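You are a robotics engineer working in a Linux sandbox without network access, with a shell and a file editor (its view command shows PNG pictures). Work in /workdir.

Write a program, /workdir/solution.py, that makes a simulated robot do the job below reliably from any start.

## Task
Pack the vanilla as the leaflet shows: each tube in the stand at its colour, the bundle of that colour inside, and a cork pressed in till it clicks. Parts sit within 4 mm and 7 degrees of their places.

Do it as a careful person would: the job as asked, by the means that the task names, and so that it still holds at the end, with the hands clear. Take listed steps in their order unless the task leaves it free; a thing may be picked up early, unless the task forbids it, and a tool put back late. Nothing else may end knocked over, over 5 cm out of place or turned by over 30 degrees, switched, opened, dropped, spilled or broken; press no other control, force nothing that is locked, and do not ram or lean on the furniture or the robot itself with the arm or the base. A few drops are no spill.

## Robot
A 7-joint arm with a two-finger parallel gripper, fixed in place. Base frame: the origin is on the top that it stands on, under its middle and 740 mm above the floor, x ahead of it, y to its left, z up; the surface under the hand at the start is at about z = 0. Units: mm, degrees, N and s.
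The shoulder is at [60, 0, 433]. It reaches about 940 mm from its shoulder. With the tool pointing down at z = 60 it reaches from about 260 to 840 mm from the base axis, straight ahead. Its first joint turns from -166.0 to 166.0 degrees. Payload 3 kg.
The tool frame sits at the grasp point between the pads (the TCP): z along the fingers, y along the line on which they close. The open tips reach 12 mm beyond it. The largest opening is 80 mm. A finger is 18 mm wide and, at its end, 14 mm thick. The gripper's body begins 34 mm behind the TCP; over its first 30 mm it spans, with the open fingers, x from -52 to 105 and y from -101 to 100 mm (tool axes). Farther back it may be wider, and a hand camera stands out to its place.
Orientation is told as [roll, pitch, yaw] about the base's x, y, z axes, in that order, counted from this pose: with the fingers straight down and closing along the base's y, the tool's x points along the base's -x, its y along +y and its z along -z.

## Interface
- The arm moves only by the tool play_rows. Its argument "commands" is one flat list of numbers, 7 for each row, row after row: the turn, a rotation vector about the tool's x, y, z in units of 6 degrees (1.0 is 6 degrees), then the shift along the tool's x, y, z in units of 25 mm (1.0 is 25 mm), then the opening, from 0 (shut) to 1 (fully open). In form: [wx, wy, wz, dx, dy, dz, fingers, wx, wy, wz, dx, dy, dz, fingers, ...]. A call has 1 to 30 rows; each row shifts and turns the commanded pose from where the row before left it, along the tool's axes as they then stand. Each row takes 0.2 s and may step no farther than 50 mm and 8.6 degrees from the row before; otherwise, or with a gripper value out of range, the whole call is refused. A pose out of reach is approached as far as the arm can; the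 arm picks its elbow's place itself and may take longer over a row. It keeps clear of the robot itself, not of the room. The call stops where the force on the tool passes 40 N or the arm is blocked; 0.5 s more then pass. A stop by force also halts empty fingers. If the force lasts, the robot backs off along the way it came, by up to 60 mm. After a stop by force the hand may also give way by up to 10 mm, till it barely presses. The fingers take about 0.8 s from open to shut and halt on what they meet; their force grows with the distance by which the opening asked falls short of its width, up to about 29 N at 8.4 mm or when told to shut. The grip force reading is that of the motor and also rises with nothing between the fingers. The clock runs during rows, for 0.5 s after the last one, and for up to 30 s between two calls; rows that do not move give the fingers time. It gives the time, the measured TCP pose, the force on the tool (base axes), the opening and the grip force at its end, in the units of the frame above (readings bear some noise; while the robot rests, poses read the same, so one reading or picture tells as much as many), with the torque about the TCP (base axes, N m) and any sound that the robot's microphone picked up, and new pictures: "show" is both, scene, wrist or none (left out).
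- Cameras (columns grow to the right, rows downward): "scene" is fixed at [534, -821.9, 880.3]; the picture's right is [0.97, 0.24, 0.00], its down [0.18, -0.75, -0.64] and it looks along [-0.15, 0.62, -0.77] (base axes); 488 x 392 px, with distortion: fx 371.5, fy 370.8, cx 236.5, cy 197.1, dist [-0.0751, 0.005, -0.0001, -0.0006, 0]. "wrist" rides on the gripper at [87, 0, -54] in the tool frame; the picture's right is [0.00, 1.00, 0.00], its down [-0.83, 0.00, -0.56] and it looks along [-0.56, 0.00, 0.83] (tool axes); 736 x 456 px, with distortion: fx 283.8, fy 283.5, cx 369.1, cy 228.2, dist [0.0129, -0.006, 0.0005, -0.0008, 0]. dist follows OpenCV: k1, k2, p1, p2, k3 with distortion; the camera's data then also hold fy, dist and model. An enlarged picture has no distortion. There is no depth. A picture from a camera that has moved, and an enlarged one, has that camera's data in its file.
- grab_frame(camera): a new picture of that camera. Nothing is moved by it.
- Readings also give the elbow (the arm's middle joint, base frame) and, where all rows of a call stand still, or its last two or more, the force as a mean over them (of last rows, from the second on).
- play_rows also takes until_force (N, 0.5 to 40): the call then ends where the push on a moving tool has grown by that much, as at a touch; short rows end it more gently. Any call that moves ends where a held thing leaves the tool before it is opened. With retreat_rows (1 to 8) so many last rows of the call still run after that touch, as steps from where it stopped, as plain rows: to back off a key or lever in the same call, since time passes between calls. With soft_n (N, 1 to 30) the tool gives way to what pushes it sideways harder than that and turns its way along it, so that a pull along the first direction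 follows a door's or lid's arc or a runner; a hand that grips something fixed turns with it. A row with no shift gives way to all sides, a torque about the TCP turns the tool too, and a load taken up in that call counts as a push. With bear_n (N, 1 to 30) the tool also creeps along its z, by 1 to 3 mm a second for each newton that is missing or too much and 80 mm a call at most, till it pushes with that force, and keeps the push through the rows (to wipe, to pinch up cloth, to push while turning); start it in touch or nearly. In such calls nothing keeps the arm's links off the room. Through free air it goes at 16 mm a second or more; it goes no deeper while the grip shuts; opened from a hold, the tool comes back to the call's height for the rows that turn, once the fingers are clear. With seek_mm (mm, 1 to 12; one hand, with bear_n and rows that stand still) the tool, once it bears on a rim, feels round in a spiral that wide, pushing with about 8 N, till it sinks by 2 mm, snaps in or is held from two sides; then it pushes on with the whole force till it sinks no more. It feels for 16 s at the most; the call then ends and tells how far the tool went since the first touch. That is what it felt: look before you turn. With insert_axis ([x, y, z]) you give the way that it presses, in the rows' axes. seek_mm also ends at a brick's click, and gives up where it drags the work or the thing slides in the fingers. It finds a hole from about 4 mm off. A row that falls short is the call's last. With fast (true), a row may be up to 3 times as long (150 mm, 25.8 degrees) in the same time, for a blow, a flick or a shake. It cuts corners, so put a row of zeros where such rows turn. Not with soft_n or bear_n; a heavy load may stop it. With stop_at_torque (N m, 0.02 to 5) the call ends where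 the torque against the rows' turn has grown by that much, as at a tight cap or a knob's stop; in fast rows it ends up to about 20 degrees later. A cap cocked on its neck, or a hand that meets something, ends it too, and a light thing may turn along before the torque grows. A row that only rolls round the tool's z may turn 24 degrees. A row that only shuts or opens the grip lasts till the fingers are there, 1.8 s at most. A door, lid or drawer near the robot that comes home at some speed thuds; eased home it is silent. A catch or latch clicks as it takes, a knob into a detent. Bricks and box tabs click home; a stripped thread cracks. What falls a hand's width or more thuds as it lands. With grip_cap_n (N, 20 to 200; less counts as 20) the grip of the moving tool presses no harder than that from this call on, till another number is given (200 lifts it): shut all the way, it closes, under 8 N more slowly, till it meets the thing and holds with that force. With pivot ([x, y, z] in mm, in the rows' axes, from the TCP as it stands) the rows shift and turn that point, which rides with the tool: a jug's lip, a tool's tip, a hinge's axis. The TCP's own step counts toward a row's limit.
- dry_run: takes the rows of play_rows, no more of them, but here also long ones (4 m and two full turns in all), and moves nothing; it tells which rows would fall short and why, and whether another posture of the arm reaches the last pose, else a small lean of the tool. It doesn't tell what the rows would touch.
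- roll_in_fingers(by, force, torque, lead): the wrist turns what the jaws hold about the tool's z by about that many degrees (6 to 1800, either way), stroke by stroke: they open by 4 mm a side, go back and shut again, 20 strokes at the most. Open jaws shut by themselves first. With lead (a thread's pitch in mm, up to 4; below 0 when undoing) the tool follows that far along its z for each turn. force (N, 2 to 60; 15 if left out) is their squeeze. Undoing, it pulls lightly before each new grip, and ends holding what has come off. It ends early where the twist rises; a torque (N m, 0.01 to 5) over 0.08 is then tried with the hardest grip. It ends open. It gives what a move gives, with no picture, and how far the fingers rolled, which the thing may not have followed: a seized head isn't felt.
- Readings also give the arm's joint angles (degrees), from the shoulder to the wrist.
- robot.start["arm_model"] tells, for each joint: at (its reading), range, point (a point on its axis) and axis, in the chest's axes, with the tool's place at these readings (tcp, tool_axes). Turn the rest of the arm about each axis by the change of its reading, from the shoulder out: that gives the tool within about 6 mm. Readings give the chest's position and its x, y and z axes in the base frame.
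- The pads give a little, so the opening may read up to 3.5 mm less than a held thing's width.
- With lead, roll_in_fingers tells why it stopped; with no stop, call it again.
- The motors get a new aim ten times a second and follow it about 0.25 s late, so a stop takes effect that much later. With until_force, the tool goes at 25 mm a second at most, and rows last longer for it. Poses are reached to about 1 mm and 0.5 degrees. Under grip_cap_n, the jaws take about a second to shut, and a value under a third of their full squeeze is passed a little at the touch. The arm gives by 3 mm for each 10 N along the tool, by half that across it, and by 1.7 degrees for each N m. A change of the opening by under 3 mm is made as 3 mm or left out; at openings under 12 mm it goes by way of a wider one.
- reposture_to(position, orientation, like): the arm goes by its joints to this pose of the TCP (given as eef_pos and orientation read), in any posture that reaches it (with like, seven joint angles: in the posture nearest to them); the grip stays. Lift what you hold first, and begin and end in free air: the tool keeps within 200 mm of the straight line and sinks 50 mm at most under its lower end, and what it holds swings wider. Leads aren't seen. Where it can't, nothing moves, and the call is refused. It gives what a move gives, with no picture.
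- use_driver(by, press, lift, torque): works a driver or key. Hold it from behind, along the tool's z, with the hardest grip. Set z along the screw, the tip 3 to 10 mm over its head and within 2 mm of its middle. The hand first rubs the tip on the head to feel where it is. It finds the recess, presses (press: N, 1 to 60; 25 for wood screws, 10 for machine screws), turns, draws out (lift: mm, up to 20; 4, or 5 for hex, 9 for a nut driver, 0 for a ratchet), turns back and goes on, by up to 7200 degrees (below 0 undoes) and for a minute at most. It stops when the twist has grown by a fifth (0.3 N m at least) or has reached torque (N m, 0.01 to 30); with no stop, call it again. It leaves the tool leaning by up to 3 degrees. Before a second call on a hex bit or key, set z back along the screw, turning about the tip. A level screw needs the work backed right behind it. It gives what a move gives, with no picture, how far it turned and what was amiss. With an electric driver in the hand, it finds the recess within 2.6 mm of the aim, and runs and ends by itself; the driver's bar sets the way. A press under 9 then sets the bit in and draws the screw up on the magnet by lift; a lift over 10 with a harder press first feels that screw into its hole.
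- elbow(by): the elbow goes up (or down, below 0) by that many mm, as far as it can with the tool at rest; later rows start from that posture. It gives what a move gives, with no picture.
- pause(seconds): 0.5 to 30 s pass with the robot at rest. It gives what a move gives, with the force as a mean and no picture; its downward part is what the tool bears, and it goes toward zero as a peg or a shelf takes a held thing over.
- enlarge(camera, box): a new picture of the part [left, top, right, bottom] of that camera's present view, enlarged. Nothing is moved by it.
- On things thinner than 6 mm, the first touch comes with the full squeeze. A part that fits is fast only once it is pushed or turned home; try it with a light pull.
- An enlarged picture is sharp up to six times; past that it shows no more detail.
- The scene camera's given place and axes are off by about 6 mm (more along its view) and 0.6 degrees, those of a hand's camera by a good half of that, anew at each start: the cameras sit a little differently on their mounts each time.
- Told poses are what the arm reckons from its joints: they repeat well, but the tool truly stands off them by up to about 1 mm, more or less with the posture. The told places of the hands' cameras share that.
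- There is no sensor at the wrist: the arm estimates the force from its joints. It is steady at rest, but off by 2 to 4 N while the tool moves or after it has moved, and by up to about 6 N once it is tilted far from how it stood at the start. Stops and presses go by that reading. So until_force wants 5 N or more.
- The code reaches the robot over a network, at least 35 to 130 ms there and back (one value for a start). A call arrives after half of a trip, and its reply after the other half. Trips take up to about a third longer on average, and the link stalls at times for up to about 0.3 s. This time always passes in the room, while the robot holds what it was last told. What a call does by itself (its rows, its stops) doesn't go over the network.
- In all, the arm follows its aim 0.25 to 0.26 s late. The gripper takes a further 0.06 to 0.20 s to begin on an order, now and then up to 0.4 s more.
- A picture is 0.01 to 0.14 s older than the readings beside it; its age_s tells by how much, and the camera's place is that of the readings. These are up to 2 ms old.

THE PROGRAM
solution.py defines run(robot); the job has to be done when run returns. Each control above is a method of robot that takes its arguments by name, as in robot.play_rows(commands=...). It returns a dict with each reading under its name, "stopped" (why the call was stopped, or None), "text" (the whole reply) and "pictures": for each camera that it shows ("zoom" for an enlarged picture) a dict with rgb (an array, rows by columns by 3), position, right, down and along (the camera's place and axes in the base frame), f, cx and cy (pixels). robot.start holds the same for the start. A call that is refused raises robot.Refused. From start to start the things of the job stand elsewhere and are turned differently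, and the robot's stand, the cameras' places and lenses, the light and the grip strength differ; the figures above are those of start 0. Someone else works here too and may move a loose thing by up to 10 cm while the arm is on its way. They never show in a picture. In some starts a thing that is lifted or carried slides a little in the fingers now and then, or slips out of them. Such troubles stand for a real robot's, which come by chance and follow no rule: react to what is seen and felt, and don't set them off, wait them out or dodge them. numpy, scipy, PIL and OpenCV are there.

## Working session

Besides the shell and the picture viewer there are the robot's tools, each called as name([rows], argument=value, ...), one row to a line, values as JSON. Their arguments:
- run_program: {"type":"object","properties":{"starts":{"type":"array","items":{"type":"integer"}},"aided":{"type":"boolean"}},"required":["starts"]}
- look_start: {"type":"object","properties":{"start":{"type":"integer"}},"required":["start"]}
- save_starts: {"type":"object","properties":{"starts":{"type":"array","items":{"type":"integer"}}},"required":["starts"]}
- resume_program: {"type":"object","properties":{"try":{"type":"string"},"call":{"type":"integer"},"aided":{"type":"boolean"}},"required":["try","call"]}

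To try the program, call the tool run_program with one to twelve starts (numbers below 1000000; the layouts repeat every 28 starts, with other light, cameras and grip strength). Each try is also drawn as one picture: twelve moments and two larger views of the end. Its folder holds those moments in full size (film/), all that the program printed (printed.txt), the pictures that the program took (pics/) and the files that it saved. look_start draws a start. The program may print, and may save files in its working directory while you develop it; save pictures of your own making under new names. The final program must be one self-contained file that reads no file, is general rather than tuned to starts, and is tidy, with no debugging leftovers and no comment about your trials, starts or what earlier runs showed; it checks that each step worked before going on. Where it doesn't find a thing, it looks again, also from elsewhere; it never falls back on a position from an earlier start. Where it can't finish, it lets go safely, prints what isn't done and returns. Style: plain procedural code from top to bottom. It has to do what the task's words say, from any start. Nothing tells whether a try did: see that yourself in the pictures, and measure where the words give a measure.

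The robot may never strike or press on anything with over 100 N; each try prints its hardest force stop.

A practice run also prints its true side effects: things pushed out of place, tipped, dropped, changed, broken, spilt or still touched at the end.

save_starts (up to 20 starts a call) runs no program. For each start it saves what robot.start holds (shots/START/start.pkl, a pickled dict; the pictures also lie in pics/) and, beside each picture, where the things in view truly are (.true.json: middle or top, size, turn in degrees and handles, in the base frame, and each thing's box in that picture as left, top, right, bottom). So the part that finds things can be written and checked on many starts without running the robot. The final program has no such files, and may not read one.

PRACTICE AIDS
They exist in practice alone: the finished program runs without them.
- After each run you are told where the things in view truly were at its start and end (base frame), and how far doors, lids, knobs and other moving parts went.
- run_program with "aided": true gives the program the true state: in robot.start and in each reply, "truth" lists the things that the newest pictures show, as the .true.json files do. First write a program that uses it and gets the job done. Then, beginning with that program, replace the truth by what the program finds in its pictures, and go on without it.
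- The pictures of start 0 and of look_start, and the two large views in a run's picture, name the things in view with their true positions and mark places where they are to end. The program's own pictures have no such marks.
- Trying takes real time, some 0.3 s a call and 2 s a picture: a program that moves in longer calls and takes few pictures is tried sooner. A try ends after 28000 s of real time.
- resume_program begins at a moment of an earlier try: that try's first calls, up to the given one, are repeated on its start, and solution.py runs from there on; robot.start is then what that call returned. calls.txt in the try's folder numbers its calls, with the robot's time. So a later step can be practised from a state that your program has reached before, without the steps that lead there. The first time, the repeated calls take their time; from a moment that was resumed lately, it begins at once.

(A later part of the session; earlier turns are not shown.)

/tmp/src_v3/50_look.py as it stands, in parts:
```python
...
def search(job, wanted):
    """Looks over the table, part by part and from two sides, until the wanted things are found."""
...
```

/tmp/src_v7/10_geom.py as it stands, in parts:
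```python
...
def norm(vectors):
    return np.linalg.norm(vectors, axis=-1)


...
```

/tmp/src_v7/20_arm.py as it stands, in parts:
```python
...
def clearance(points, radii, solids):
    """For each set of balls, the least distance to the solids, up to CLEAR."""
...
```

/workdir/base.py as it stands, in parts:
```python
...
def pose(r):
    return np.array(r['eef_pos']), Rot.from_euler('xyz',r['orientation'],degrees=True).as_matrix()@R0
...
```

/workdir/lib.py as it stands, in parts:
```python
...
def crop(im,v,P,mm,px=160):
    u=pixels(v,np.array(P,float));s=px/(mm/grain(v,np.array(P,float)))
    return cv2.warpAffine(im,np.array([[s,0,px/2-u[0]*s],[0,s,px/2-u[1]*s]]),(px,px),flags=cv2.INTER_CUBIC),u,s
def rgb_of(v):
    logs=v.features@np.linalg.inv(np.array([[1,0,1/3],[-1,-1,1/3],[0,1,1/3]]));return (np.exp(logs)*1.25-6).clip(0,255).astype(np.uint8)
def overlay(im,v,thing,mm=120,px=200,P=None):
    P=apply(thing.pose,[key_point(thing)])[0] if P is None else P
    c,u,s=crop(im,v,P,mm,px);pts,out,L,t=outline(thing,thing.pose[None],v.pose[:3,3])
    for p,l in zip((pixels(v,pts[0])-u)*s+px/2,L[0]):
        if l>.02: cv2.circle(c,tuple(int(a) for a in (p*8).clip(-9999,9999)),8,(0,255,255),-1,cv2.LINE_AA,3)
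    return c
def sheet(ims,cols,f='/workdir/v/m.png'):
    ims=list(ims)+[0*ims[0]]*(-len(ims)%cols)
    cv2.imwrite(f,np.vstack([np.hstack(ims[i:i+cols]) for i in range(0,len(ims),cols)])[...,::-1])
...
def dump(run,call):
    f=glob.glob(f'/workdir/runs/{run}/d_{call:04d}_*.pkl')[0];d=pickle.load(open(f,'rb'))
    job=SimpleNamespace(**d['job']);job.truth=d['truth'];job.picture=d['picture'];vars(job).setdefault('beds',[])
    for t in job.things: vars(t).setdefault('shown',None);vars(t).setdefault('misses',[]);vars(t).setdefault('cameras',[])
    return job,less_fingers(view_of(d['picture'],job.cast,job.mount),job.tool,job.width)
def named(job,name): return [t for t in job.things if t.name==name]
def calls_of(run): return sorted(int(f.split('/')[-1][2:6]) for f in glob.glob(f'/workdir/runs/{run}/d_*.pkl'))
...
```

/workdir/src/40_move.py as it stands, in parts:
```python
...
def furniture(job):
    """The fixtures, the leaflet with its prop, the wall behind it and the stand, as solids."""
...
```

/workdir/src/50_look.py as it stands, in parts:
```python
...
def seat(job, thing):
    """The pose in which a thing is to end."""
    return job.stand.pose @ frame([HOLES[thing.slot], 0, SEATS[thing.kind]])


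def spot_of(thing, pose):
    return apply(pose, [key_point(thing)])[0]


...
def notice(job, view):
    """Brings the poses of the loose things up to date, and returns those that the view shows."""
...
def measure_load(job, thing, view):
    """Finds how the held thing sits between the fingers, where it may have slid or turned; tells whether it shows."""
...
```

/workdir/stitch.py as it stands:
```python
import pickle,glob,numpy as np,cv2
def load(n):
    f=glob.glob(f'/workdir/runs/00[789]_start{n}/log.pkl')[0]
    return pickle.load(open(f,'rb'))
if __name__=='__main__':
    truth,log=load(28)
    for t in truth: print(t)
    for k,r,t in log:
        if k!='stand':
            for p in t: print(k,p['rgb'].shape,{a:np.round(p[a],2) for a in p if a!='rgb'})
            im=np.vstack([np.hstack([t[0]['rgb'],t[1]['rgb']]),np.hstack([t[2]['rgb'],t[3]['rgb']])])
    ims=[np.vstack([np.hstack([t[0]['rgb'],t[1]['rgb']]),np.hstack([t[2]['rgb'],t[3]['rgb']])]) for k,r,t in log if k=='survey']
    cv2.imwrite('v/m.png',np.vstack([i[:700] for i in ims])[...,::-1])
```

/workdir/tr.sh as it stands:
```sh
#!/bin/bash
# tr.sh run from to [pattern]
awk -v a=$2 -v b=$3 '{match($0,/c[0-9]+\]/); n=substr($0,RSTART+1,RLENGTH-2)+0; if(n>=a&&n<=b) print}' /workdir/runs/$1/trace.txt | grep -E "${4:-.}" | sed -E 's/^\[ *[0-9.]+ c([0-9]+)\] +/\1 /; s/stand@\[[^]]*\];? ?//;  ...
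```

run_program(starts=[56,58,59,71,72,74,77], aided=true)

```text
start 56: the program ran to its end; ended at 1087 s after 655 calls; force stops 0; side effects: none; picture: runs/030_start56/film.png
truly, at the start (base frame, mm): vanilla stand middle [458.0, -100.0, 17.0], turned 84.0 degrees; red label tube middle [402.0, 164.0, 75.0], turned -48.0 degrees; red tied vanilla bundle middle [672.0, -315.0, 22.0], turned -43.0 degrees; yellow label tube middle [238.0, 125.0, 75.0], turned 171.0 degrees; yellow tied vanilla bundle middle [596.0, -245.0, 22.0], turned -43.0 degrees; green label tube middle [303.0, 87.0, 75.0], turned 164.0 degrees; green tied vanilla bundle middle [710.0, -350.0, 22.0], turned -43.0 degrees; blue label tube middle [237.0, 243.0, 75.0], turned 111.0 degrees; blue tied vanilla bundle middle [634.0, -280.0, 22.0], turned -43.0 degrees; cork stopper middle [315.0, -303.0, 13.0], turned 135.0 degrees; cork stopper middle [483.0, -361.0, 13.0], turned 161.0 degrees; cork stopper middle [296.0, -228.0, 13.0], turned -22.0 degrees; cork stopper middle [672.0, -487.0, 13.0], turned 158.0 degrees; vanilla leaflet middle [628.0, 133.0, 133.0], turned -45.0 degrees; drying rest middle [653.0, -297.0, 7.0], turned -43.0 degrees
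truly, at the end (base frame, mm): vanilla stand middle [458.0, -100.0, 17.0], turned 84.0 degrees; red label tube middle [447.0, -199.0, 83.0], turned -112.0 degrees; red tied vanilla bundle middle [449.0, -201.0, 77.0], turned -150.0 degrees; yellow label tube middle [454.0, -133.0, 83.0], turned -21.0 degrees; yellow tied vanilla bundle middle [456.0, -134.0, 77.0], turned -150.0 degrees; green label tube middle [461.0, -67.0, 83.0], turned -128.0 degrees; green tied vanilla bundle middle [460.0, -66.0, 77.0], turned -140.0 degrees; blue label tube middle [468.0, -2.0, 83.0], turned -81.0 degrees; blue tied vanilla bundle middle [468.0, 0.0, 77.0], turned 66.0 degrees; cork stopper middle [461.0, -67.0, 159.0], turned -57.0 degrees; cork stopper middle [454.0, -133.0, 159.0], turned -84.0 degrees; cork stopper middle [447.0, -199.0, 159.0], turned -45.0 degrees; cork stopper middle [468.0, -2.0, 159.0], turned -82.0 degrees; vanilla leaflet middle [628.0, 133.0, 133.0], turned -45.0 degrees; drying rest middle [653.0, -297.0, 7.0], turned -43.0 degrees
drop red tube [465.0, -177.0, 154.0]
Setback: the red tube slipped out of the fingers.
drop green tube [462.0, -94.0, 171.0]
Setback: the green tube slipped out of the fingers.
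drop blue tube [489.0, -27.0, 164.0]
Setback: the blue tube slipped out of the fingers.
drop cork [455.0, -156.0, 241.0]
Setback: the cork slipped out of the fingers.
drop cork [446.0, -80.0, 221.0]
Setback: the cork slipped out of the fingers.
Setback: the cork isn't where it was.
Setback: the cork doesn't show in one place twice.
All four tubes are in the stand, filled and corked.
clock 1087.0 calls 653 pictures 97 MB 440

start 58: the program ran to its end; ended at 1271 s after 746 calls; force stops 0; side effects: none; picture: runs/030_start58/film.png
truly, at the start (base frame, mm): vanilla stand middle [276.0, 548.0, 17.0], turned 65.0 degrees; red label tube middle [429.0, 691.0, 75.0], turned -104.0 degrees; red tied vanilla bundle middle [287.0, 241.0, 22.0], turned -95.0 degrees; yellow label tube middle [227.0, 763.0, 75.0], turned 2.0 degrees; yellow tied vanilla bundle middle [296.0, 345.0, 22.0], turned -95.0 degrees; green label tube middle [331.0, 763.0, 75.0], turned -117.0 degrees; green tied vanilla bundle middle [283.0, 190.0, 22.0], turned -95.0 degrees; blue label tube middle [414.0, 795.0, 75.0], turned 8.0 degrees; blue tied vanilla bundle middle [292.0, 293.0, 22.0], turned -95.0 degrees; cork stopper middle [422.0, 557.0, 13.0], turned -35.0 degrees; cork stopper middle [236.0, 85.0, 13.0], turned -75.0 degrees; cork stopper middle [154.0, 349.0, 13.0], turned -26.0 degrees; cork stopper middle [351.0, 97.0, 13.0], turned -120.0 degrees; drying rest middle [290.0, 267.0, 7.0], turned -95.0 degrees
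truly, at the end (base frame, mm): vanilla stand middle [276.0, 548.0, 17.0], turned 65.0 degrees; red label tube middle [235.0, 459.0, 83.0], turned -92.0 degrees; red tied vanilla bundle middle [235.0, 460.0, 77.0], turned 174.0 degrees; yellow label tube middle [263.0, 519.0, 83.0], turned -38.0 degrees; yellow tied vanilla bundle middle [262.0, 520.0, 77.0], turned 102.0 degrees; green label tube middle [290.0, 579.0, 83.0], turned 51.0 degrees; green tied vanilla bundle middle [290.0, 578.0, 77.0], turned 90.0 degrees; blue label tube middle [317.0, 638.0, 83.0], turned 141.0 degrees; blue tied vanilla bundle middle [317.0, 639.0, 77.0], turned 6.0 degrees; cork stopper middle [422.0, 557.0, 13.0], turned -35.0 degrees; cork stopper middle [266.0, 520.0, 171.0], turned 76.0 degrees; cork stopper middle [235.0, 459.0, 159.0], turned -24.0 degrees; cork stopper middle [290.0, 579.0, 159.0], turned -108.0 degrees; vanilla leaflet middle [592.0, 527.0, 133.0], turned -90.0 degrees; drying rest middle [290.0, 267.0, 7.0], turned -95.0 degrees
drop red tube [238.0, 492.0, 172.0]
Setback: the red tube slipped out of the fingers.
drop yellow tube [285.0, 559.0, 160.0]
Setback: the yellow tube slipped out of the fingers.
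drop green tube [320.0, 581.0, 163.0]
Setback: the green tube slipped out of the fingers.
drop blue tube [315.0, 670.0, 143.0]
Setback: the blue tube didn't go in.
drop red bundle [245.0, 475.0, 252.0]
Setback: the red bundle slipped out of the fingers.
drop cork [235.0, 350.0, 63.0]
Setback: the cork slipped out of the fingers.
Setback: the cork is nowhere to be seen.
Setback: the hand can't get at the cork.
Not done: the cork at yellow.
Not done: the cork at blue.
clock 1271.2 calls 746 pictures 117 MB 440

start 59: the program ran to its end; ended at 1285 s after 702 calls; force stops 0; side effects: none; picture: runs/030_start59/film.png
truly, at the start (base frame, mm): vanilla stand middle [433.0, 250.0, 17.0], turned 98.0 degrees; red label tube middle [116.0, 347.0, 75.0], turned -146.0 degrees; red tied vanilla bundle middle [654.0, 306.0, 22.0], turned -13.0 degrees; yellow label tube middle [75.0, 256.0, 75.0], turned -117.0 degrees; yellow tied vanilla bundle middle [552.0, 330.0, 22.0], turned -13.0 degrees; green label tube middle [185.0, 302.0, 75.0], turned -127.0 degrees; green tied vanilla bundle middle [704.0, 294.0, 22.0], turned -13.0 degrees; blue label tube middle [32.0, 381.0, 75.0], turned -19.0 degrees; blue tied vanilla bundle middle [603.0, 318.0, 22.0], turned -13.0 degrees; cork stopper middle [759.0, 83.0, 13.0], turned 60.0 degrees; cork stopper middle [183.0, 232.0, 13.0], turned 26.0 degrees; cork stopper middle [551.0, 72.0, 13.0], turned -138.0 degrees; cork stopper middle [792.0, 282.0, 13.0], turned 147.0 degrees
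truly, at the end (base frame, mm): vanilla stand middle [433.0, 250.0, 17.0], turned 98.0 degrees; red label tube middle [448.0, 152.0, 83.0], turned 155.0 degrees; red tied vanilla bundle middle [447.0, 152.0, 77.0], turned -112.0 degrees; yellow label tube middle [438.0, 217.0, 83.0], turned -72.0 degrees; yellow tied vanilla bundle middle [440.0, 216.0, 77.0], turned 89.0 degrees; green label tube middle [428.0, 283.0, 83.0], turned 134.0 degrees; green tied vanilla bundle middle [428.0, 283.0, 77.0], turned -177.0 degrees; blue label tube middle [418.0, 348.0, 83.0], turned -124.0 degrees; blue tied vanilla bundle middle [419.0, 349.0, 77.0], turned 89.0 degrees; cork stopper middle [448.0, 152.0, 159.0], turned 80.0 degrees; cork stopper middle [428.0, 283.0, 159.0], turned -9.0 degrees; cork stopper middle [438.0, 217.0, 159.0], turned 45.0 degrees; cork stopper middle [-151.0, 425.0, 16.0], turned -51.0 degrees; mug middle [-171.0, 591.0, 48.0], turned 150.0 degrees
drop yellow tube [445.0, 194.0, 150.0]
Setback: the yellow tube slipped out of the fingers.
drop green tube [432.0, 257.0, 160.0]
Setback: the green tube slipped out of the fingers.
drop blue tube [425.0, 322.0, 165.0]
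Setback: the blue tube slipped out of the fingers.
Setback: the blue tube didn't go in.
Setback: the green bundle slipped out of the fingers.
drop cork [435.0, 191.0, 239.0]
Setback: the cork slipped out of the fingers.
drop cork [573.0, 325.0, 64.0]
Setback: the cork slipped out of the fingers.
Setback: the cork didn't go in.
Setback: the cork didn't go in.
Setback: the cork didn't go in.
Setback: the cork can't be brought there as it is held.
Setback: there is no place to put the cork down.
Setback: there is no place to put the cork down.
Setback: there is no place to put the cork down.
Setback: there is no place to put the cork down.
Setback: there is no place to put the cork down.
Setback: there is no place to put the cork down.
Setback: there is no place to put the cork down.
Setback: there is no place to put the cork down.
Setback: there is no place to put the cork down.
While putting down: there is no place to put the cork down.
While putting down: there is no place to put the cork down.
While putting down: there is no place to put the cork down.
Not done: the cork at blue.
clock 1285.3 calls 701 pictures 110 MB 439

start 71: the program ran to its end; ended at 1371 s after 732 calls; force stops 0; side effects: none; picture: runs/030_start71/film.png
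truly, at the start (base frame, mm): vanilla stand middle [341.0, 531.0, 17.0], turned -76.0 degrees; red label tube middle [418.0, 740.0, 75.0], turned -23.0 degrees; red tied vanilla bundle middle [293.0, 226.0, 22.0], turned -99.0 degrees; yellow label tube middle [167.0, 731.0, 75.0], turned -66.0 degrees; yellow tied vanilla bundle middle [309.0, 328.0, 22.0], turned -99.0 degrees; green label tube middle [203.0, 618.0, 75.0], turned -166.0 degrees; green tied vanilla bundle middle [285.0, 174.0, 22.0], turned -99.0 degrees; blue label tube middle [366.0, 827.0, 75.0], turned -13.0 degrees; blue tied vanilla bundle middle [301.0, 277.0, 22.0], turned -99.0 degrees; cork stopper middle [231.0, 502.0, 13.0], turned -78.0 degrees; cork stopper middle [185.0, 318.0, 13.0], turned -3.0 degrees; cork stopper middle [141.0, 600.0, 13.0], turned -40.0 degrees; cork stopper middle [348.0, 62.0, 13.0], turned 45.0 degrees; drying rest middle [297.0, 251.0, 7.0], turned -99.0 degrees
truly, at the end (base frame, mm): vanilla stand middle [341.0, 531.0, 17.0], turned -76.0 degrees; red label tube middle [317.0, 627.0, 83.0], turned -52.0 degrees; red tied vanilla bundle middle [315.0, 628.0, 77.0], turned 7.0 degrees; yellow label tube middle [333.0, 564.0, 83.0], turned -90.0 degrees; yellow tied vanilla bundle middle [361.0, 587.0, 97.0], turned 114.0 degrees; green label tube middle [414.0, 621.0, 15.0], turned -14.0 degrees; green tied vanilla bundle middle [285.0, 174.0, 22.0], turned -99.0 degrees; blue label tube middle [366.0, 435.0, 83.0], turned 154.0 degrees; blue tied vanilla bundle middle [365.0, 434.0, 77.0], turned -7.0 degrees; cork stopper middle [366.0, 435.0, 159.0], turned -126.0 degrees; cork stopper middle [317.0, 627.0, 159.0], turned -105.0 degrees; cork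 stopper middle [141.0, 600.0, 13.0], turned -40.0 degrees; cork stopper middle [348.0, 62.0, 13.0], turned 45.0 degrees; drying rest middle [297.0, 251.0, 7.0], turned -99.0 degrees; vanilla leaflet middle [544.0, 469.0, 133.0], turned -93.0 degrees
drop red tube [301.0, 610.0, 141.0]
Setback: the red tube didn't go in.
drop green tube [387.0, 521.0, 160.0]
Setback: the green tube slipped out of the fingers.
Setback: the hand can't get at the green tube.
drop yellow bundle [360.0, 586.0, 274.0]
Setback: the yellow bundle slipped out of the fingers.
Setback: the yellow bundle is nowhere to be seen.
Setback: the yellow bundle is nowhere to be seen.
drop blue bundle [364.0, 420.0, 295.0]
Setback: the blue bundle slipped out of the fingers.
drop cork [292.0, 616.0, 250.0]
Setback: the cork slipped out of the fingers.
Not done: the tube at green.
Not done: the bundle at yellow.
Not done: the bundle at green.
Not done: the cork at yellow.
Not done: the cork at green.
clock 1370.5 calls 732 pictures 123 MB 439

start 72: the program ran to its end; ended at 1006 s after 578 calls; force stops 0; side effects: none; picture: runs/030_start72/film.png
truly, at the start (base frame, mm): vanilla stand middle [290.0, -269.0, 17.0], turned 72.0 degrees; red label tube middle [409.0, -30.0, 75.0], turned -84.0 degrees; red tied vanilla bundle middle [337.0, -575.0, 22.0], turned -78.0 degrees; yellow label tube middle [242.0, 126.0, 75.0], turned 38.0 degrees; yellow tied vanilla bundle middle [315.0, -473.0, 22.0], turned -78.0 degrees; green label tube middle [212.0, 1.0, 75.0], turned 171.0 degrees; green tied vanilla bundle middle [348.0, -626.0, 22.0], turned -78.0 degrees; blue label tube middle [341.0, 79.0, 75.0], turned 70.0 degrees; blue tied vanilla bundle middle [326.0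, -524.0, 22.0], turned -78.0 degrees; cork stopper middle [422.0, -320.0, 13.0], turned 96.0 degrees; cork stopper middle [173.0, -509.0, 13.0], turned 135.0 degrees; cork stopper middle [125.0, -212.0, 13.0], turned 101.0 degrees; cork stopper middle [163.0, -734.0, 13.0], turned 159.0 degrees; vanilla leaflet middle [562.0, -255.0, 133.0], turned -90.0 degrees; mug middle [590.0, 270.0, 48.0], turned 60.0 degrees
truly, at the end (base frame, mm): vanilla stand middle [290.0, -269.0, 17.0], turned 72.0 degrees; red label tube middle [259.0, -363.0, 83.0], turned -154.0 degrees; red tied vanilla bundle middle [258.0, -364.0, 77.0], turned -154.0 degrees; yellow label tube middle [280.0, -300.0, 83.0], turned 129.0 degrees; yellow tied vanilla bundle middle [278.0, -302.0, 77.0], turned 114.0 degrees; green label tube middle [300.0, -237.0, 83.0], turned -165.0 degrees; green tied vanilla bundle middle [300.0, -235.0, 77.0], turned -162.0 degrees; blue label tube middle [321.0, -175.0, 83.0], turned -14.0 degrees; blue tied vanilla bundle middle [322.0, -173.0, 77.0], turned -151.0 degrees; cork stopper middle [259.0, -363.0, 159.0], turned 112.0 degrees; cork stopper middle [280.0, -300.0, 159.0], turned 122.0 degrees; cork stopper middle [335.0, -569.0, 17.0], turned -46.0 degrees; cork stopper middle [321.0, -175.0, 159.0], turned -156.0 degrees; vanilla leaflet middle [562.0, -255.0, 133.0], turned -90.0 degrees; drying rest middle [332.0, -550.0, 7.0], turned -78.0 degrees
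drop red tube [262.0, -316.0, 140.0]
Setback: the red tube slipped out of the fingers.
drop yellow tube [252.0, -313.0, 179.0]
Setback: the yellow tube slipped out of the fingers.
drop green tube [286.0, -212.0, 181.0]
Setback: the green tube slipped out of the fingers.
drop blue tube [344.0, -163.0, 165.0]
Setback: the blue tube slipped out of the fingers.
drop yellow bundle [284.0, -285.0, 267.0]
Setback: the yellow bundle slipped out of the fingers.
drop cork [362.0, -616.0, 64.0]
Setback: the cork slipped out of the fingers.
Setback: the hand can't get at the cork.
Not done: the cork at green.
clock 1005.5 calls 578 pictures 87 MB 439

start 74: the program ran to its end; ended at 1193 s after 675 calls; force stops 0; side effects: none; picture: runs/030_start74/film.png
truly, at the start (base frame, mm): vanilla stand middle [417.0, 16.0, 17.0], turned -48.0 degrees; red label tube middle [592.0, 46.0, 75.0], turned -61.0 degrees; red tied vanilla bundle middle [233.0, -115.0, 22.0], turned -103.0 degrees; yellow label tube middle [654.0, 278.0, 75.0], turned -99.0 degrees; yellow tied vanilla bundle middle [257.0, -14.0, 22.0], turned -103.0 degrees; green label tube middle [559.0, -6.0, 75.0], turned 169.0 degrees; green tied vanilla bundle middle [222.0, -166.0, 22.0], turned -103.0 degrees; blue label tube middle [739.0, 126.0, 75.0], turned 158.0 degrees; blue tied vanilla bundle middle [245.0, -64.0, 22.0], turned -103.0 degrees; cork stopper middle [382.0, -235.0, 13.0], turned 114.0 degrees; cork stopper middle [249.0, -291.0, 13.0], turned -112.0 degrees; vanilla leaflet middle [631.0, -196.0, 133.0], turned -134.0 degrees; drying rest middle [239.0, -90.0, 7.0], turned -103.0 degrees
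truly, at the end (base frame, mm): vanilla stand middle [417.0, 16.0, 17.0], turned -48.0 degrees; red label tube middle [351.0, 89.0, 83.0], turned 108.0 degrees; red tied vanilla bundle middle [352.0, 89.0, 77.0], turned 77.0 degrees; yellow label tube middle [395.0, 41.0, 83.0], turned -73.0 degrees; yellow tied vanilla bundle middle [394.0, 39.0, 77.0], turned -30.0 degrees; green label tube middle [440.0, -8.0, 83.0], turned 178.0 degrees; green tied vanilla bundle middle [440.0, -9.0, 77.0], turned 54.0 degrees; blue label tube middle [483.0, -58.0, 83.0], turned 147.0 degrees; blue tied vanilla bundle middle [483.0, -56.0, 77.0], turned 102.0 degrees; cork stopper middle [351.0, 89.0, 159.0], turned 138.0 degrees; cork stopper middle [483.0, -58.0, 159.0], turned 45.0 degrees; cork stopper middle [395.0, 41.0, 159.0], turned -52.0 degrees; cork stopper middle [440.0, -8.0, 159.0], turned 169.0 degrees; vanilla leaflet middle [631.0, -196.0, 133.0], turned -134.0 degrees; drying rest middle [239.0, -90.0, 7.0], turned -103.0 degrees
drop red tube [378.0, 97.0, 162.0]
Setback: the red tube slipped out of the fingers.
drop yellow tube [437.0, 55.0, 150.0]
Setback: the yellow tube slipped out of the fingers.
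drop green tube [444.0, 8.0, 155.0]
Setback: the green tube slipped out of the fingers.
Setback: the green tube didn't go in.
drop yellow bundle [341.0, 80.0, 274.0]
Setback: the yellow bundle slipped out of the fingers.
drop cork [248.0, -68.0, 64.0]
Setback: the cork slipped out of the fingers.
Setback: the cork slipped out of the fingers.
All four tubes are in the stand, filled and corked.
clock 1193.4 calls 674 pictures 97 MB 440

start 77: the program ran to its end; ended at 1450 s after 776 calls; force stops 0; side effects: none; picture: runs/030_start77/film.png
truly, at the start (base frame, mm): vanilla stand middle [402.0, 345.0, 17.0], turned 52.0 degrees; red label tube middle [166.0, 384.0, 75.0], turned 51.0 degrees; red tied vanilla bundle middle [668.0, 326.0, 22.0], turned -4.0 degrees; yellow label tube middle [62.0, 361.0, 75.0], turned -8.0 degrees; yellow tied vanilla bundle middle [564.0, 333.0, 22.0], turned -4.0 degrees; green label tube middle [228.0, 346.0, 75.0], turned -148.0 degrees; green tied vanilla bundle middle [720.0, 323.0, 22.0], turned -4.0 degrees; blue label tube middle [123.0, 258.0, 75.0], turned -136.0 degrees; blue tied vanilla bundle middle [616.0, 330.0, 22.0], turned -4.0 degrees; cork stopper middle [671.0, 209.0, 13.0], turned 146.0 degrees; cork stopper middle [248.0, 195.0, 13.0], turned 6.0 degrees; cork stopper middle [621.0, 108.0, 13.0], turned 160.0 degrees; cork stopper middle [671.0, 491.0, 13.0], turned 103.0 degrees; vanilla leaflet middle [338.0, 594.0, 133.0], turned 1.0 degrees; mug middle [-170.0, 590.0, 48.0], turned 150.0 degrees
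truly, at the end (base frame, mm): vanilla stand middle [402.0, 345.0, 17.0], turned 52.0 degrees; red label tube middle [341.0, 267.0, 83.0], turned 16.0 degrees; red tied vanilla bundle middle [342.0, 268.0, 77.0], turned 79.0 degrees; yellow label tube middle [382.0, 319.0, 83.0], turned -57.0 degrees; yellow tied vanilla bundle middle [381.0, 320.0, 77.0], turned -126.0 degrees; green label tube middle [423.0, 371.0, 83.0], turned -138.0 degrees; green tied vanilla bundle middle [423.0, 371.0, 77.0], turned -17.0 degrees; blue label tube middle [464.0, 423.0, 83.0], turned 63.0 degrees; blue tied vanilla bundle middle [463.0, 424.0, 77.0], turned -114.0 degrees; cork stopper middle [396.0, 348.0, 49.0], turned 110.0 degrees; cork stopper middle [341.0, 267.0, 159.0], turned -91.0 degrees; cork stopper middle [612.0, 318.0, 13.0], turned 41.0 degrees; cork stopper middle [449.0, 231.0, 16.0], turned -120.0 degrees; vanilla leaflet middle [338.0, 594.0, 133.0], turned 1.0 degrees; drying rest middle [642.0, 328.0, 7.0], turned -4.0 degrees
drop blue tube [483.0, 375.0, 187.0]
Setback: the blue tube slipped out of the fingers.
Setback: the yellow bundle slipped out of the fingers.
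drop yellow bundle [405.0, 312.0, 261.0]
Setback: the yellow bundle slipped out of the fingers.
drop green bundle [426.0, 350.0, 290.0]
Setback: the green bundle slipped out of the fingers.
drop cork [567.0, 317.0, 64.0]
Setback: the cork slipped out of the fingers.
Setback: the hand can't get at the cork.
drop cork [379.0, 352.0, 202.0]
Setback: the cork slipped out of the fingers.
Setback: the cork is nowhere to be seen.
drop cork [454.0, 400.0, 205.0]
Setback: the cork slipped out of the fingers.
Setback: the cork is nowhere to be seen.
Not done: the cork at yellow.
Not done: the cork at green.
Not done: the cork at blue.
clock 1449.8 calls 775 pictures 129 MB 439
```

```bash
cd /workdir; for r in 58 59 71 72 77; do grep -n "TEST DROP cork\|TEST DROP green tube\|TEST DROP yellow bundle" runs/030_start$r/trace.txt | sed -E "s/ +/ /g; s/^/$r /"; done; echo ---58; W=170 ./tr.sh 030_start58 490 760 'DROP|notice .*cork|plan_move|RAISED|lies_home|press|shows_seated|measure_load|clear_way|push cork|heard: [^N]' | awk 'length>0' | cut -c1-170 | head -70
```

```text
58 160:[ 272.2 c161] !TEST DROP green tube [320.0, 581.0, 163.0]
58 467:[ 768.9 c445] !TEST DROP cork [235.0, 350.0, 63.0]
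59 156:[ 302.7 c171] !TEST DROP green tube [432.0, 257.0, 160.0]
59 488:[ 821.1 c451] !TEST DROP cork [435.0, 191.0, 239.0]
59 625:[1061.5 c598] !TEST DROP cork [573.0, 325.0, 64.0]
71 124:[ 235.3 c122] !TEST DROP green tube [387.0, 521.0, 160.0]
71 229:[ 427.8 c220] !TEST DROP yellow bundle [360.0, 586.0, 274.0]
71 530:[1193.2 c627] !TEST DROP cork [292.0, 616.0, 250.0]
72 166:[ 284.3 c168] !TEST DROP green tube [286.0, -212.0, 181.0]
72 319:[ 507.3 c300] !TEST DROP yellow bundle [284.0, -285.0, 267.0]
72 543:[ 891.0 c523] !TEST DROP cork [362.0, -616.0, 64.0]
77 252:[ 431.8 c243] !TEST DROP yellow bundle [405.0, 312.0, 261.0]
77 437:[ 750.8 c427] !TEST DROP cork [567.0, 317.0, 64.0]
77 479:[ 820.6 c455] !TEST DROP cork [379.0, 352.0, 202.0]
77 618:[1167.7 c630] !TEST DROP cork [454.0, 400.0, 205.0]
---58
490 notice  cork@[27,466,16]t65 e[-7.9,-4.9,0.7]
499 measure_load cork True cork@[269,532,201]t40 e[3,12.1,-7.6] grip [-3.7,0.1,31.7] rot [-0,24.9,-0] axis [-0.319,-0.558,0.766]
503 measure_load cork True cork@[260,517,204] e[-1.8,1.8,-11.1] grip [2,0.1,29.4] rot [0,34.2,0] axis [-0.107,-0.119,0.987]
506 measure_load cork True cork@[262,519,204] e[-3.3,0.6,-7.5] grip [4.6,0.1,26.1] rot [0,42.4,0] axis [-0.095,-0.11,0.989]
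509 measure_load cork True cork@[262,519,202] e[-3.7,-1,-7] grip [4.7,0.3,26.1] rot [0,42.4,0] axis [-0.003,-0.001,1]
512 measure_load cork True cork@[263,520,165] e[-4.5,-1.3,-7.5] grip [4.9,0.4,26.1] rot [0,42.4,0] axis [0.002,-0.001,1]
514 press cork
537 notice  cork@[422,557,14]
537 shows_seated cork False
541 notice  cork@[422,557,14]
541 shows_seated cork False
547 notice  cork@[422,557,14]
547 shows_seated cork False
551 notice  cork@[422,557,14]
551 shows_seated cork False
557 notice  cork@[422,557,14]
557 shows_seated cork False
560 notice  cork@[422,557,14]
566 notice  cork@[352,94,13] e[1.5,-2.6,0.5]
569 notice  cork@[352,94,13] e[1.5,-2.6,0.5]; cork@[422,557,14]; orange@[595,64,36]
573 notice  cork@[352,94,13] e[1.5,-2.6,0.5]
587 notice  cork@[352,94,13] e[1.5,-2.6,0.5]; cork@[422,557,14]
599 notice  cork@[352,94,13] e[1.5,-2.6,0.5]
604 notice  cork@[352,94,13] e[1.5,-2.6,0.5]; cork@[422,557,14]
614 notice  cork@[422,558,14]; cork@[352,94,13] e[1.5,-2.6,0.5]
617 notice  cork@[423,557,14]; cork@[352,94,13] e[1.5,-2.6,0.5]; orange@[607,61,36]
621 notice  cork@[422,557,14]
626 notice  cork@[352,94,13] e[1.5,-2.6,0.5]; orange@[631,39,36]
634 notice  cork@[352,94,13] e[1.5,-2.6,0.5]
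653 notice  cork@[352,94,13] e[1.5,-2.6,0.5]; orange@[607,59,36] e[-3.1,7.6,1]
657 take cork RAISED LookupError('the cork is nowhere to be seen')
657 lies_home cork
662 notice  cork@[422,557,14]
662 shows_seated cork False
666 notice  cork@[422,557,14]
666 shows_seated cork False
672 notice  cork@[422,557,14]
672 shows_seated cork False
676 notice  cork@[422,557,14]
676 shows_seated cork False
682 notice  cork@[422,557,14]
682 shows_seated cork False
682 press cork
702 notice  cork@[352,94,13] e[1.5,-2.6,0.5]
702 plan_move cork cost 2.8 final True to [290,579,146] up 1.0 grip [0,0,25] lean [0,0,0] open 56 q [27,28,-19,161,-47,-12,-172]
706 notice  cork@[352,94,13] e[1.5,-2.6,0.5]
715 measure_load cork True cork@[290,579,201] grip [-0.1,-0,24.8] rot [0,0.1,-0] axis [0.001,0.002,1]
718 measure_load cork True cork@[290,580,161] grip [-0.1,-0.2,24.7] rot [-0,0.1,-0] axis [-0.005,0.002,1]
720 press cork
732 !play_rows stopped: None heard: snap F [2.2,-2.5,22.4] pos [290.7,581.6,186.1] w 0.0
736 notice  cork@[422,557,14]
736 shows_seated cork True
739 notice  cork@[422,557,14]
739 plan_move cork cost 2.5 final True to [317,639,146] up 1.0 grip [0,0,25] lean [0,0,0] open 56 q [45,53,12,95,-18,34,-76]
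745 notice  cork@[421,557,14]; mug@[534,557,48]
745 plan_move cork None
745 clear_way cork
745 plan_move cork None
745 push cork
746 take cork RAISED LookupError("the hand can't get at the cork")
```

```bash
cd /workdir && echo ---59; W=200 ./tr.sh 030_start59 600 710 'DROP|notice .*cork|plan_move|RAISED|lies_home|press|shows_seated|measure_load|clear_way|push cork|heard: [^N]|set_fingers' | head -42
```

```text
---59
626 notice  cork@[609,330,17]t90 e[11.9,-0.6,1]
630 notice  cork@[595,328,16]t65 e[-2.4,-3.2,-0.3]
630 plan_move cork cost 24.8 final False to [-162,416,21] up -0.2 grip [-9,0,22] lean [0,-72,0] open 40 q [60,51,-28,108,69,28,-27]
631 set_fingers  40 -> 40.2
638 notice  cork@[596,330,16]t65
638 plan_move cork cost 26.1 final False to [-120,445,21] up -0.2 grip [9,0,22] lean [0,72,0] open 40 q [63,52,-29,109,69,23,-185]
639 set_fingers  40 -> 40.2
645 notice  cork@[596,330,16]t65
648 set_fingers  0 -> 33.1
654 measure_load cork True cork@[-110,455,64]t100 grip [9.3,-0.1,21.9] rot [-0,71.9,-0] axis [0.724,0.667,-0.176]
657 measure_load cork True cork@[-110,455,61]t100 grip [9.5,0.1,21.9] rot [-0,71.9,-0] axis [0.727,0.666,-0.166]
657 put cork RAISED RuntimeError("the cork didn't go in")
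662 measure_load cork True cork@[-110,454,64]t100 grip [9.6,-0.3,21.9] rot [-0,71.9,-0] axis [0.729,0.662,-0.176]
665 measure_load cork True cork@[-109,455,62]t100 grip [9.7,-0.1,21.9] rot [-0,71.9,-0] axis [0.726,0.667,-0.169]
665 put cork RAISED RuntimeError("the cork didn't go in")
670 measure_load cork True cork@[-110,454,64]t100 grip [9.8,-0.1,21.9] rot [-0,71.9,-0] axis [0.727,0.666,-0.17]
673 measure_load cork True cork@[-110,455,61]t100 grip [9.9,-0.1,21.9] rot [-0,71.9,-0] axis [0.724,0.669,-0.168]
673 put cork RAISED RuntimeError("the cork didn't go in")
679 measure_load cork True cork@[-163,429,66]t93 e[-4.1,1.3,0.7] grip [7.1,-0.1,18.3] rot [-0,65,-0] axis [-0.933,0.356,-0.055]
679 hover cork RAISED RuntimeError("the cork can't be brought there as it is held")
679 put cork RAISED RuntimeError("the cork can't be brought there as it is held")
679 set_aside cork RAISED RuntimeError("the cork can't be brought there as it is held")
681 set_aside cork RAISED RuntimeError('there is no place to put the cork down')
683 set_aside cork RAISED RuntimeError('there is no place to put the cork down')
685 set_aside cork RAISED RuntimeError('there is no place to put the cork down')
687 set_aside cork RAISED RuntimeError('there is no place to put the cork down')
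688 set_aside cork RAISED RuntimeError('there is no place to put the cork down')
689 set_aside cork RAISED RuntimeError('there is no place to put the cork down')
690 set_aside cork RAISED RuntimeError('there is no place to put the cork down')
691 set_aside cork RAISED RuntimeError('there is no place to put the cork down')
692 set_aside cork RAISED RuntimeError('there is no place to put the cork down')
693 set_aside cork RAISED RuntimeError('there is no place to put the cork down')
694 set_aside cork RAISED RuntimeError('there is no place to put the cork down')
695 set_aside cork RAISED RuntimeError('there is no place to put the cork down')
700 set_fingers  45.5 -> 46.0
```

```bash
cd /workdir && export OMP_NUM_THREADS=1 OPENBLAS_NUM_THREADS=1 && W=200 ./tr.sh 030_start58 446 499 'notice .*cork|plan_move|RAISED|set_fingers|glide' | tail -12; W=220 ./tr.sh 030_start58 512 535 'glide|!|set_f' | head; W=230 ./tr.sh 030_start59 650 657 'glide|!|travel'; grep -c "mug@" runs/030_start58/trace.txt; grep -ho "mug@\[[^]]*\]" runs/030_start58/trace.txt | uniq -c; cat > tv.py <<'E'
from lib import *
ims=[]
for c in (490,499,503,509,512,537,541):
    job,v=dump('030_start58',c);t=job.things[9]
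    tr=[x for x in job.truth if 'cork' in x['name']];p=t.pose[:3,3] if t.pose is not None else seat(job,t)[:3,3]
    x=min(tr,key=lambda x:norm(x['centre']-p));print(c,x)
    if t.held: measure_load(job,t,v)
    else: notice(job,v)
    ims.append(overlay(rgb_of(v),v,t,110,300,np.array(x['centre'])))
job,v=dump('030_start58',745);notice(job,v);m=named(job,'mug')[0];print(m.evidence,clearance(spot_of(m,m.pose)[None],0.,furniture(job)[1:]));ims.append(overlay(rgb_of(v),v,m,300,300))
sheet(ims,4)
E
timeout 200 python3 tv.py
```

```text
475 glide  True to [27.2,474.9,42.7] off [0.1,0,-0.3] push 0.1 w 32.8
476 glide  True to [27.2,474.9,22.3] off [-0,-0.3,0.5] push 1.5 w 32.8
478 set_fingers  45.5 -> 45.8
479 glide  True to [53.5,479.9,70.8] off [-0,-0.2,-0.6] push -1.0 w 45.8
483 notice  cork@[28,465,16]t65 e[-7.5,-5.7,0.7]
483 plan_move cork cost 4.4 final True to [262,519,146] up 1.0 grip [0,0,25] lean [0,-15,0] open 56 q [77,57,6,91,17,78,18]
484 set_fingers  56 -> 55.8
490 notice  cork@[27,466,16]t65 e[-7.9,-4.9,0.7]
491 glide  True to [49.7,493.8,41.8] off [0,-0.1,0.6] push -1.8 w 55.8
492 glide  True to [33.7,474.2,20.6] off [0.3,-0.1,-0.3] push -1.5 w 55.8
493 set_fingers  0 -> 34.0
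494 glide  True to [34.2,474.1,80.2] off [-0.5,-0.2,-0.3] push -0.4 w 34.0
513 set_fingers  45.5 -> 46.0
514 glide  True to [290,550.3,217.9] off [-0.3,0.2,-0.5] push 1.4 w 46.0
515 set_fingers  0 -> 0.0
519 !play_rows stopped: stopped in row 12: the force on the tool changed by as much as was asked heard: None F [-1.8,-2.1,2] pos [261.9,519.8,202.4] w 0.0
519 glide  False to [262.2,519.1,182] off [-0.3,0.7,20.4] push 2.0 w 0.0
532 glide  True to [263.7,523.7,256.7] off [-1.6,-3.4,-17.5] push 0.0 w 0.0
653 travel  True qerr 1.9 tool [-103,461,72] w 33.1
655 !play_rows stopped: stopped in row 3: the force on the tool changed by as much as was asked heard: None F [-0.8,-1.3,1.3] pos [-102,461.1,69.5] w 33.1
655 glide  False to [-102.4,460.8,46.8] off [0.4,0.3,22.7] push 1.3 w 33.1
656 !play_rows stopped: stopped in row 3: the force on the tool changed by as much as was asked heard: None F [-0.9,-1.7,1.7] pos [-102.1,461.2,69.1] w 33.1
656 glide  False to [-102.4,460.8,26.4] off [0.3,0.4,42.7] push 1.7 w 33.1
1
      1 mug@[534.0, 557.0, 48.0]
490 {'name': 'cork stopper', 'centre': [35.0, 471.0, 15.0], 'size': [34.0, 34.0, 27.0], 'yaw': 50.0, 'tilt': 64, 'foot_top_z': [-9.0, 39.0]}
499 {'name': 'cork stopper', 'centre': [266.0, 520.0, 209.0], 'size': [34.0, 34.0, 27.0], 'yaw': -121.0, 'tilt': 122, 'foot_top_z': [184.0, 234.0]}
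503 {'name': 'cork stopper', 'centre': [262.0, 515.0, 215.0], 'size': [34.0, 34.0, 27.0], 'yaw': 62.0, 'tilt': 87, 'foot_top_z': [196.0, 233.0]}
509 {'name': 'cork stopper', 'centre': [266.0, 520.0, 209.0], 'size': [34.0, 34.0, 27.0], 'yaw': 50.0, 'tilt': 72, 'foot_top_z': [186.0, 232.0]}
512 {'name': 'cork stopper', 'centre': [267.0, 521.0, 172.0], 'size': [34.0, 34.0, 27.0], 'yaw': 50.0, 'tilt': 72, 'foot_top_z': [149.0, 195.0]}
537 {'name': 'cork stopper', 'centre': [266.0, 520.0, 171.0], 'size': [34.0, 34.0, 27.0], 'yaw': 67.0, 'tilt': 83, 'foot_top_z': [150.0, 192.0]}
541 {'name': 'cork stopper', 'centre': [266.0, 520.0, 171.0], 'size': [34.0, 34.0, 27.0], 'yaw': 67.0, 'tilt': 83, 'foot_top_z': [150.0, 192.0]}
30.74826394788227 -12.199815844378975
```

View /workdir/v/m.png

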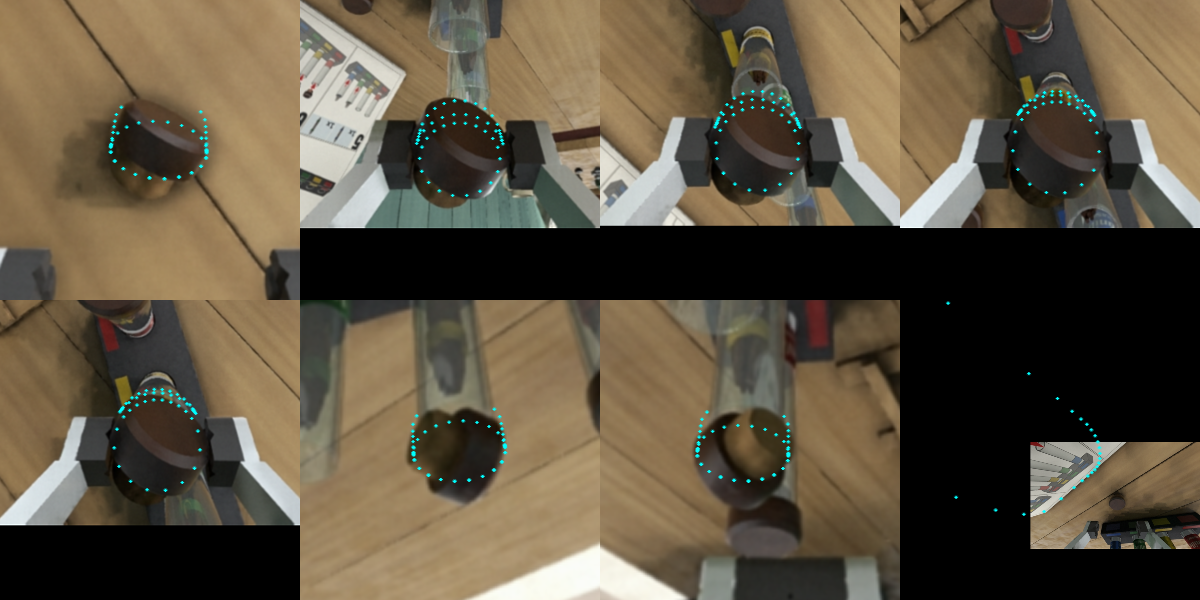

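```bash
cd /workdir && export OMP_NUM_THREADS=1 OPENBLAS_NUM_THREADS=1 && grep -ho "mug@\[[^]]*\]" runs/030_start59/trace.txt | uniq -c; for r in 72 77 71; do grep -n "can't get at" runs/030_start$r/trace.txt | sed -E "s/ +/ /g; s/^/$r /"; done; W=150 ./tr.sh 030_start77 455 780 'notice .*cork|RAISED|DROP' | head -30; cat > tv.py <<'E'
from lib import *
import re
ims=[]
for run in ('030_start72','030_start77','030_start71'):
    c=int(re.search(r'c(\d+)\] +take .* RAISED LookupError\("the hand',open(f'runs/{run}/trace.txt').read()).group(1));c=max(x for x in calls_of(run) if x<=c)
    job,v=dump(run,c);notice(job,v);t=[t for t in job.things if not t.placed][0]
    x=min([x for x in job.truth if t.kind in x['name']],key=lambda x:norm(x['centre']-t.pose[:3,3]));print(run,c,t.name,x,t.pose[:3,2:].T.round(2))
    for b in job.beds:
        if b is not None: print('  bed',(np.linalg.inv(b)@t.pose)[:3,2:].T.round(2).tolist())
    ims.append(overlay(rgb_of(v),v,t,400 if t.kind=='tube' else 150,400))
job,v=dump('030_start59',654);print(named(job,'mug')[0].pose);ims.append(cv2.resize(rgb_of(v),(400,400)))
cs=[c for c in calls_of('030_start77') if c>455][:2]
for c in cs:
    job,v=dump('030_start77',c);ims.append(crop(rgb_of(v),v,[396,348,49],200,400)[0])
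sheet(ims,3)
E
timeout 200 python3 tv.py
```

```text
      1 mug@[-157.0, 580.0, 48.0]
      1 mug@[-158.0, 582.0, 48.0]
      1 mug@[481.0, 537.0, 49.0]
72 567:[ 948.4 c546] take cork RAISED LookupError("the hand can't get at the cork")
77 455:[ 785.0 c438] take cork RAISED LookupError("the hand can't get at the cork")
71 142:[ 267.4 c135] take green tube RAISED LookupError("the hand can't get at the green tube")
455 !TEST DROP cork [379,352,202]
456 put cork RAISED RuntimeError('the cork slipped out of the fingers')
461 notice  cork@[672,489,14] e[0.8,-2.1,0.5]
467 notice  cork@[613,317,13]t180; cork@[573,322,16]t65 e[-39.3,3.9,2.7]; orange@[877,615,36]
471 notice  cork@[613,317,13]t180; cork@[672,489,14] e[0.8,-2.1,0.5]
475 notice  cork@[672,489,14] e[0.8,-2.1,0.5]; cork@[613,317,13]t180
481 notice  cork@[672,489,14] e[0.8,-2.1,0.5]; cork@[613,317,13]t180
484 notice  cork@[672,489,14] e[0.8,-2.1,0.5]; cork@[613,317,13]t180
499 notice  cork@[672,489,14] e[0.8,-2.1,0.5]; orange@[845,602,36] e[-5.1,-7.6,1]
502 notice  cork@[672,489,14] e[0.8,-2.1,0.5]; cork@[613,317,13]t180
514 notice  cork@[672,489,14] e[0.8,-2.1,0.5]
524 notice  cork@[613,317,13]t180
531 notice  cork@[672,489,14] e[0.8,-2.1,0.5]; cork@[613,317,13]t180; orange@[845,602,36]
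535 notice  cork@[672,489,14] e[0.8,-2.1,0.5]
554 notice  cork@[672,489,14] e[0.8,-2.1,0.5]; cork@[613,317,13]t180; orange@[841,606,36] e[-8.7,-4,1]
557 notice  cork@[672,489,14] e[0.8,-2.1,0.5]; cork@[613,317,13]t180
582 take cork RAISED LookupError('the cork is nowhere to be seen')
591 notice  cork@[613,317,13]t180; cork@[672,489,14] e[0.8,-2.1,0.5]
596 notice  cork@[672,489,14] e[0.8,-2.1,0.5]; orange@[835,602,36]
602 notice  cork@[672,489,14] e[0.8,-2.1,0.5]; cork@[613,317,13]t180
616 notice  cork@[672,489,14] e[0.8,-2.1,0.5]; cork@[611,317,13]t180
620 notice  cork@[670,491,14]
630 !TEST DROP cork [454,400,205]
631 put cork RAISED RuntimeError('the cork slipped out of the fingers')
636 notice  cork@[611,317,13]t180; orange@[841,596,36]
642 notice  cork@[611,317,13]t180; orange@[832,604,36]
645 notice  cork@[611,317,13]t180; orange@[834,603,36]
655 notice  cork@[611,317,13]t180; orange@[843,601,36] e[-6.8,-8.5,1]
659 notice  cork@[611,317,13]t180
671 notice  cork@[450,230,16]t65
030_start72 545 cork {'name': 'cork stopper', 'centre': [335.0, -569.0, 17.0], 'size': [34.0, 34.0, 27.0], 'yaw': -46.0, 'tilt': 161, 'foot_top_z': [-3.0, 38.0]} [[   0.      0.     -1.  ]
 [ 334.89 -568.04   27.  ]]
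  bed [[-0.0, 0.0, -1.0], [-0.02, -6.02, 27.0]]
  bed [[-0.0, 0.0, -1.0], [-0.1, 97.9, 27.0]]
  bed [[-0.0, -0.0, -1.0], [-118.61, 228.43, 27.0]]
  bed [[-0.0, 0.0, -1.0], [-0.05, -58.11, 27.0]]
  bed [[0.0, -0.0, -1.0], [-0.11, -46.05, 27.0]]
030_start77 437 cork {'name': 'cork stopper', 'centre': [612.0, 318.0, 13.0], 'size': [34.0, 34.0, 27.0], 'yaw': 41.0, 'tilt': 180, 'foot_top_z': [0.0, 27.0]} [[  0.     0.    -1.  ]
 [612.15 316.8   27.  ]]
  bed [[0.0, -0.0, -1.0], [-13.2, 54.4, 27.0]]
  bed [[-0.0, 0.0, -1.0], [12.44, 48.52, 27.0]]
  bed [[0.0, -0.0, -1.0], [-9.51, -48.71, 27.0]]
  bed [[0.0, -0.0, -1.0], [-12.34, 107.27, 27.0]]
  bed [[-0.0, 0.0, -1.0], [12.35, -2.95, 27.0]]
030_start71 134 green tube {'name': 'green label tube', 'centre': [414.0, 621.0, 15.0], 'size': [30.0, 29.0, 150.0], 'yaw': -14.0, 'tilt': 90, 'foot_top_z': [-2.0, 32.0]} [[ 2.4000e-01  9.7000e-01 -1.0000e-02]
 [ 3.9562e+02  5.4922e+02  1.4590e+01]]
[[1.00000000e+00 0.00000000e+00 0.00000000e+00 4.80711141e+02]
 [0.00000000e+00 1.00000000e+00 0.00000000e+00 5.36695683e+02]
 [0.00000000e+00 0.00000000e+00 1.00000000e+00 2.84217094e-14]
 [0.00000000e+00 0.00000000e+00 0.00000000e+00 1.00000000e+00]]
```

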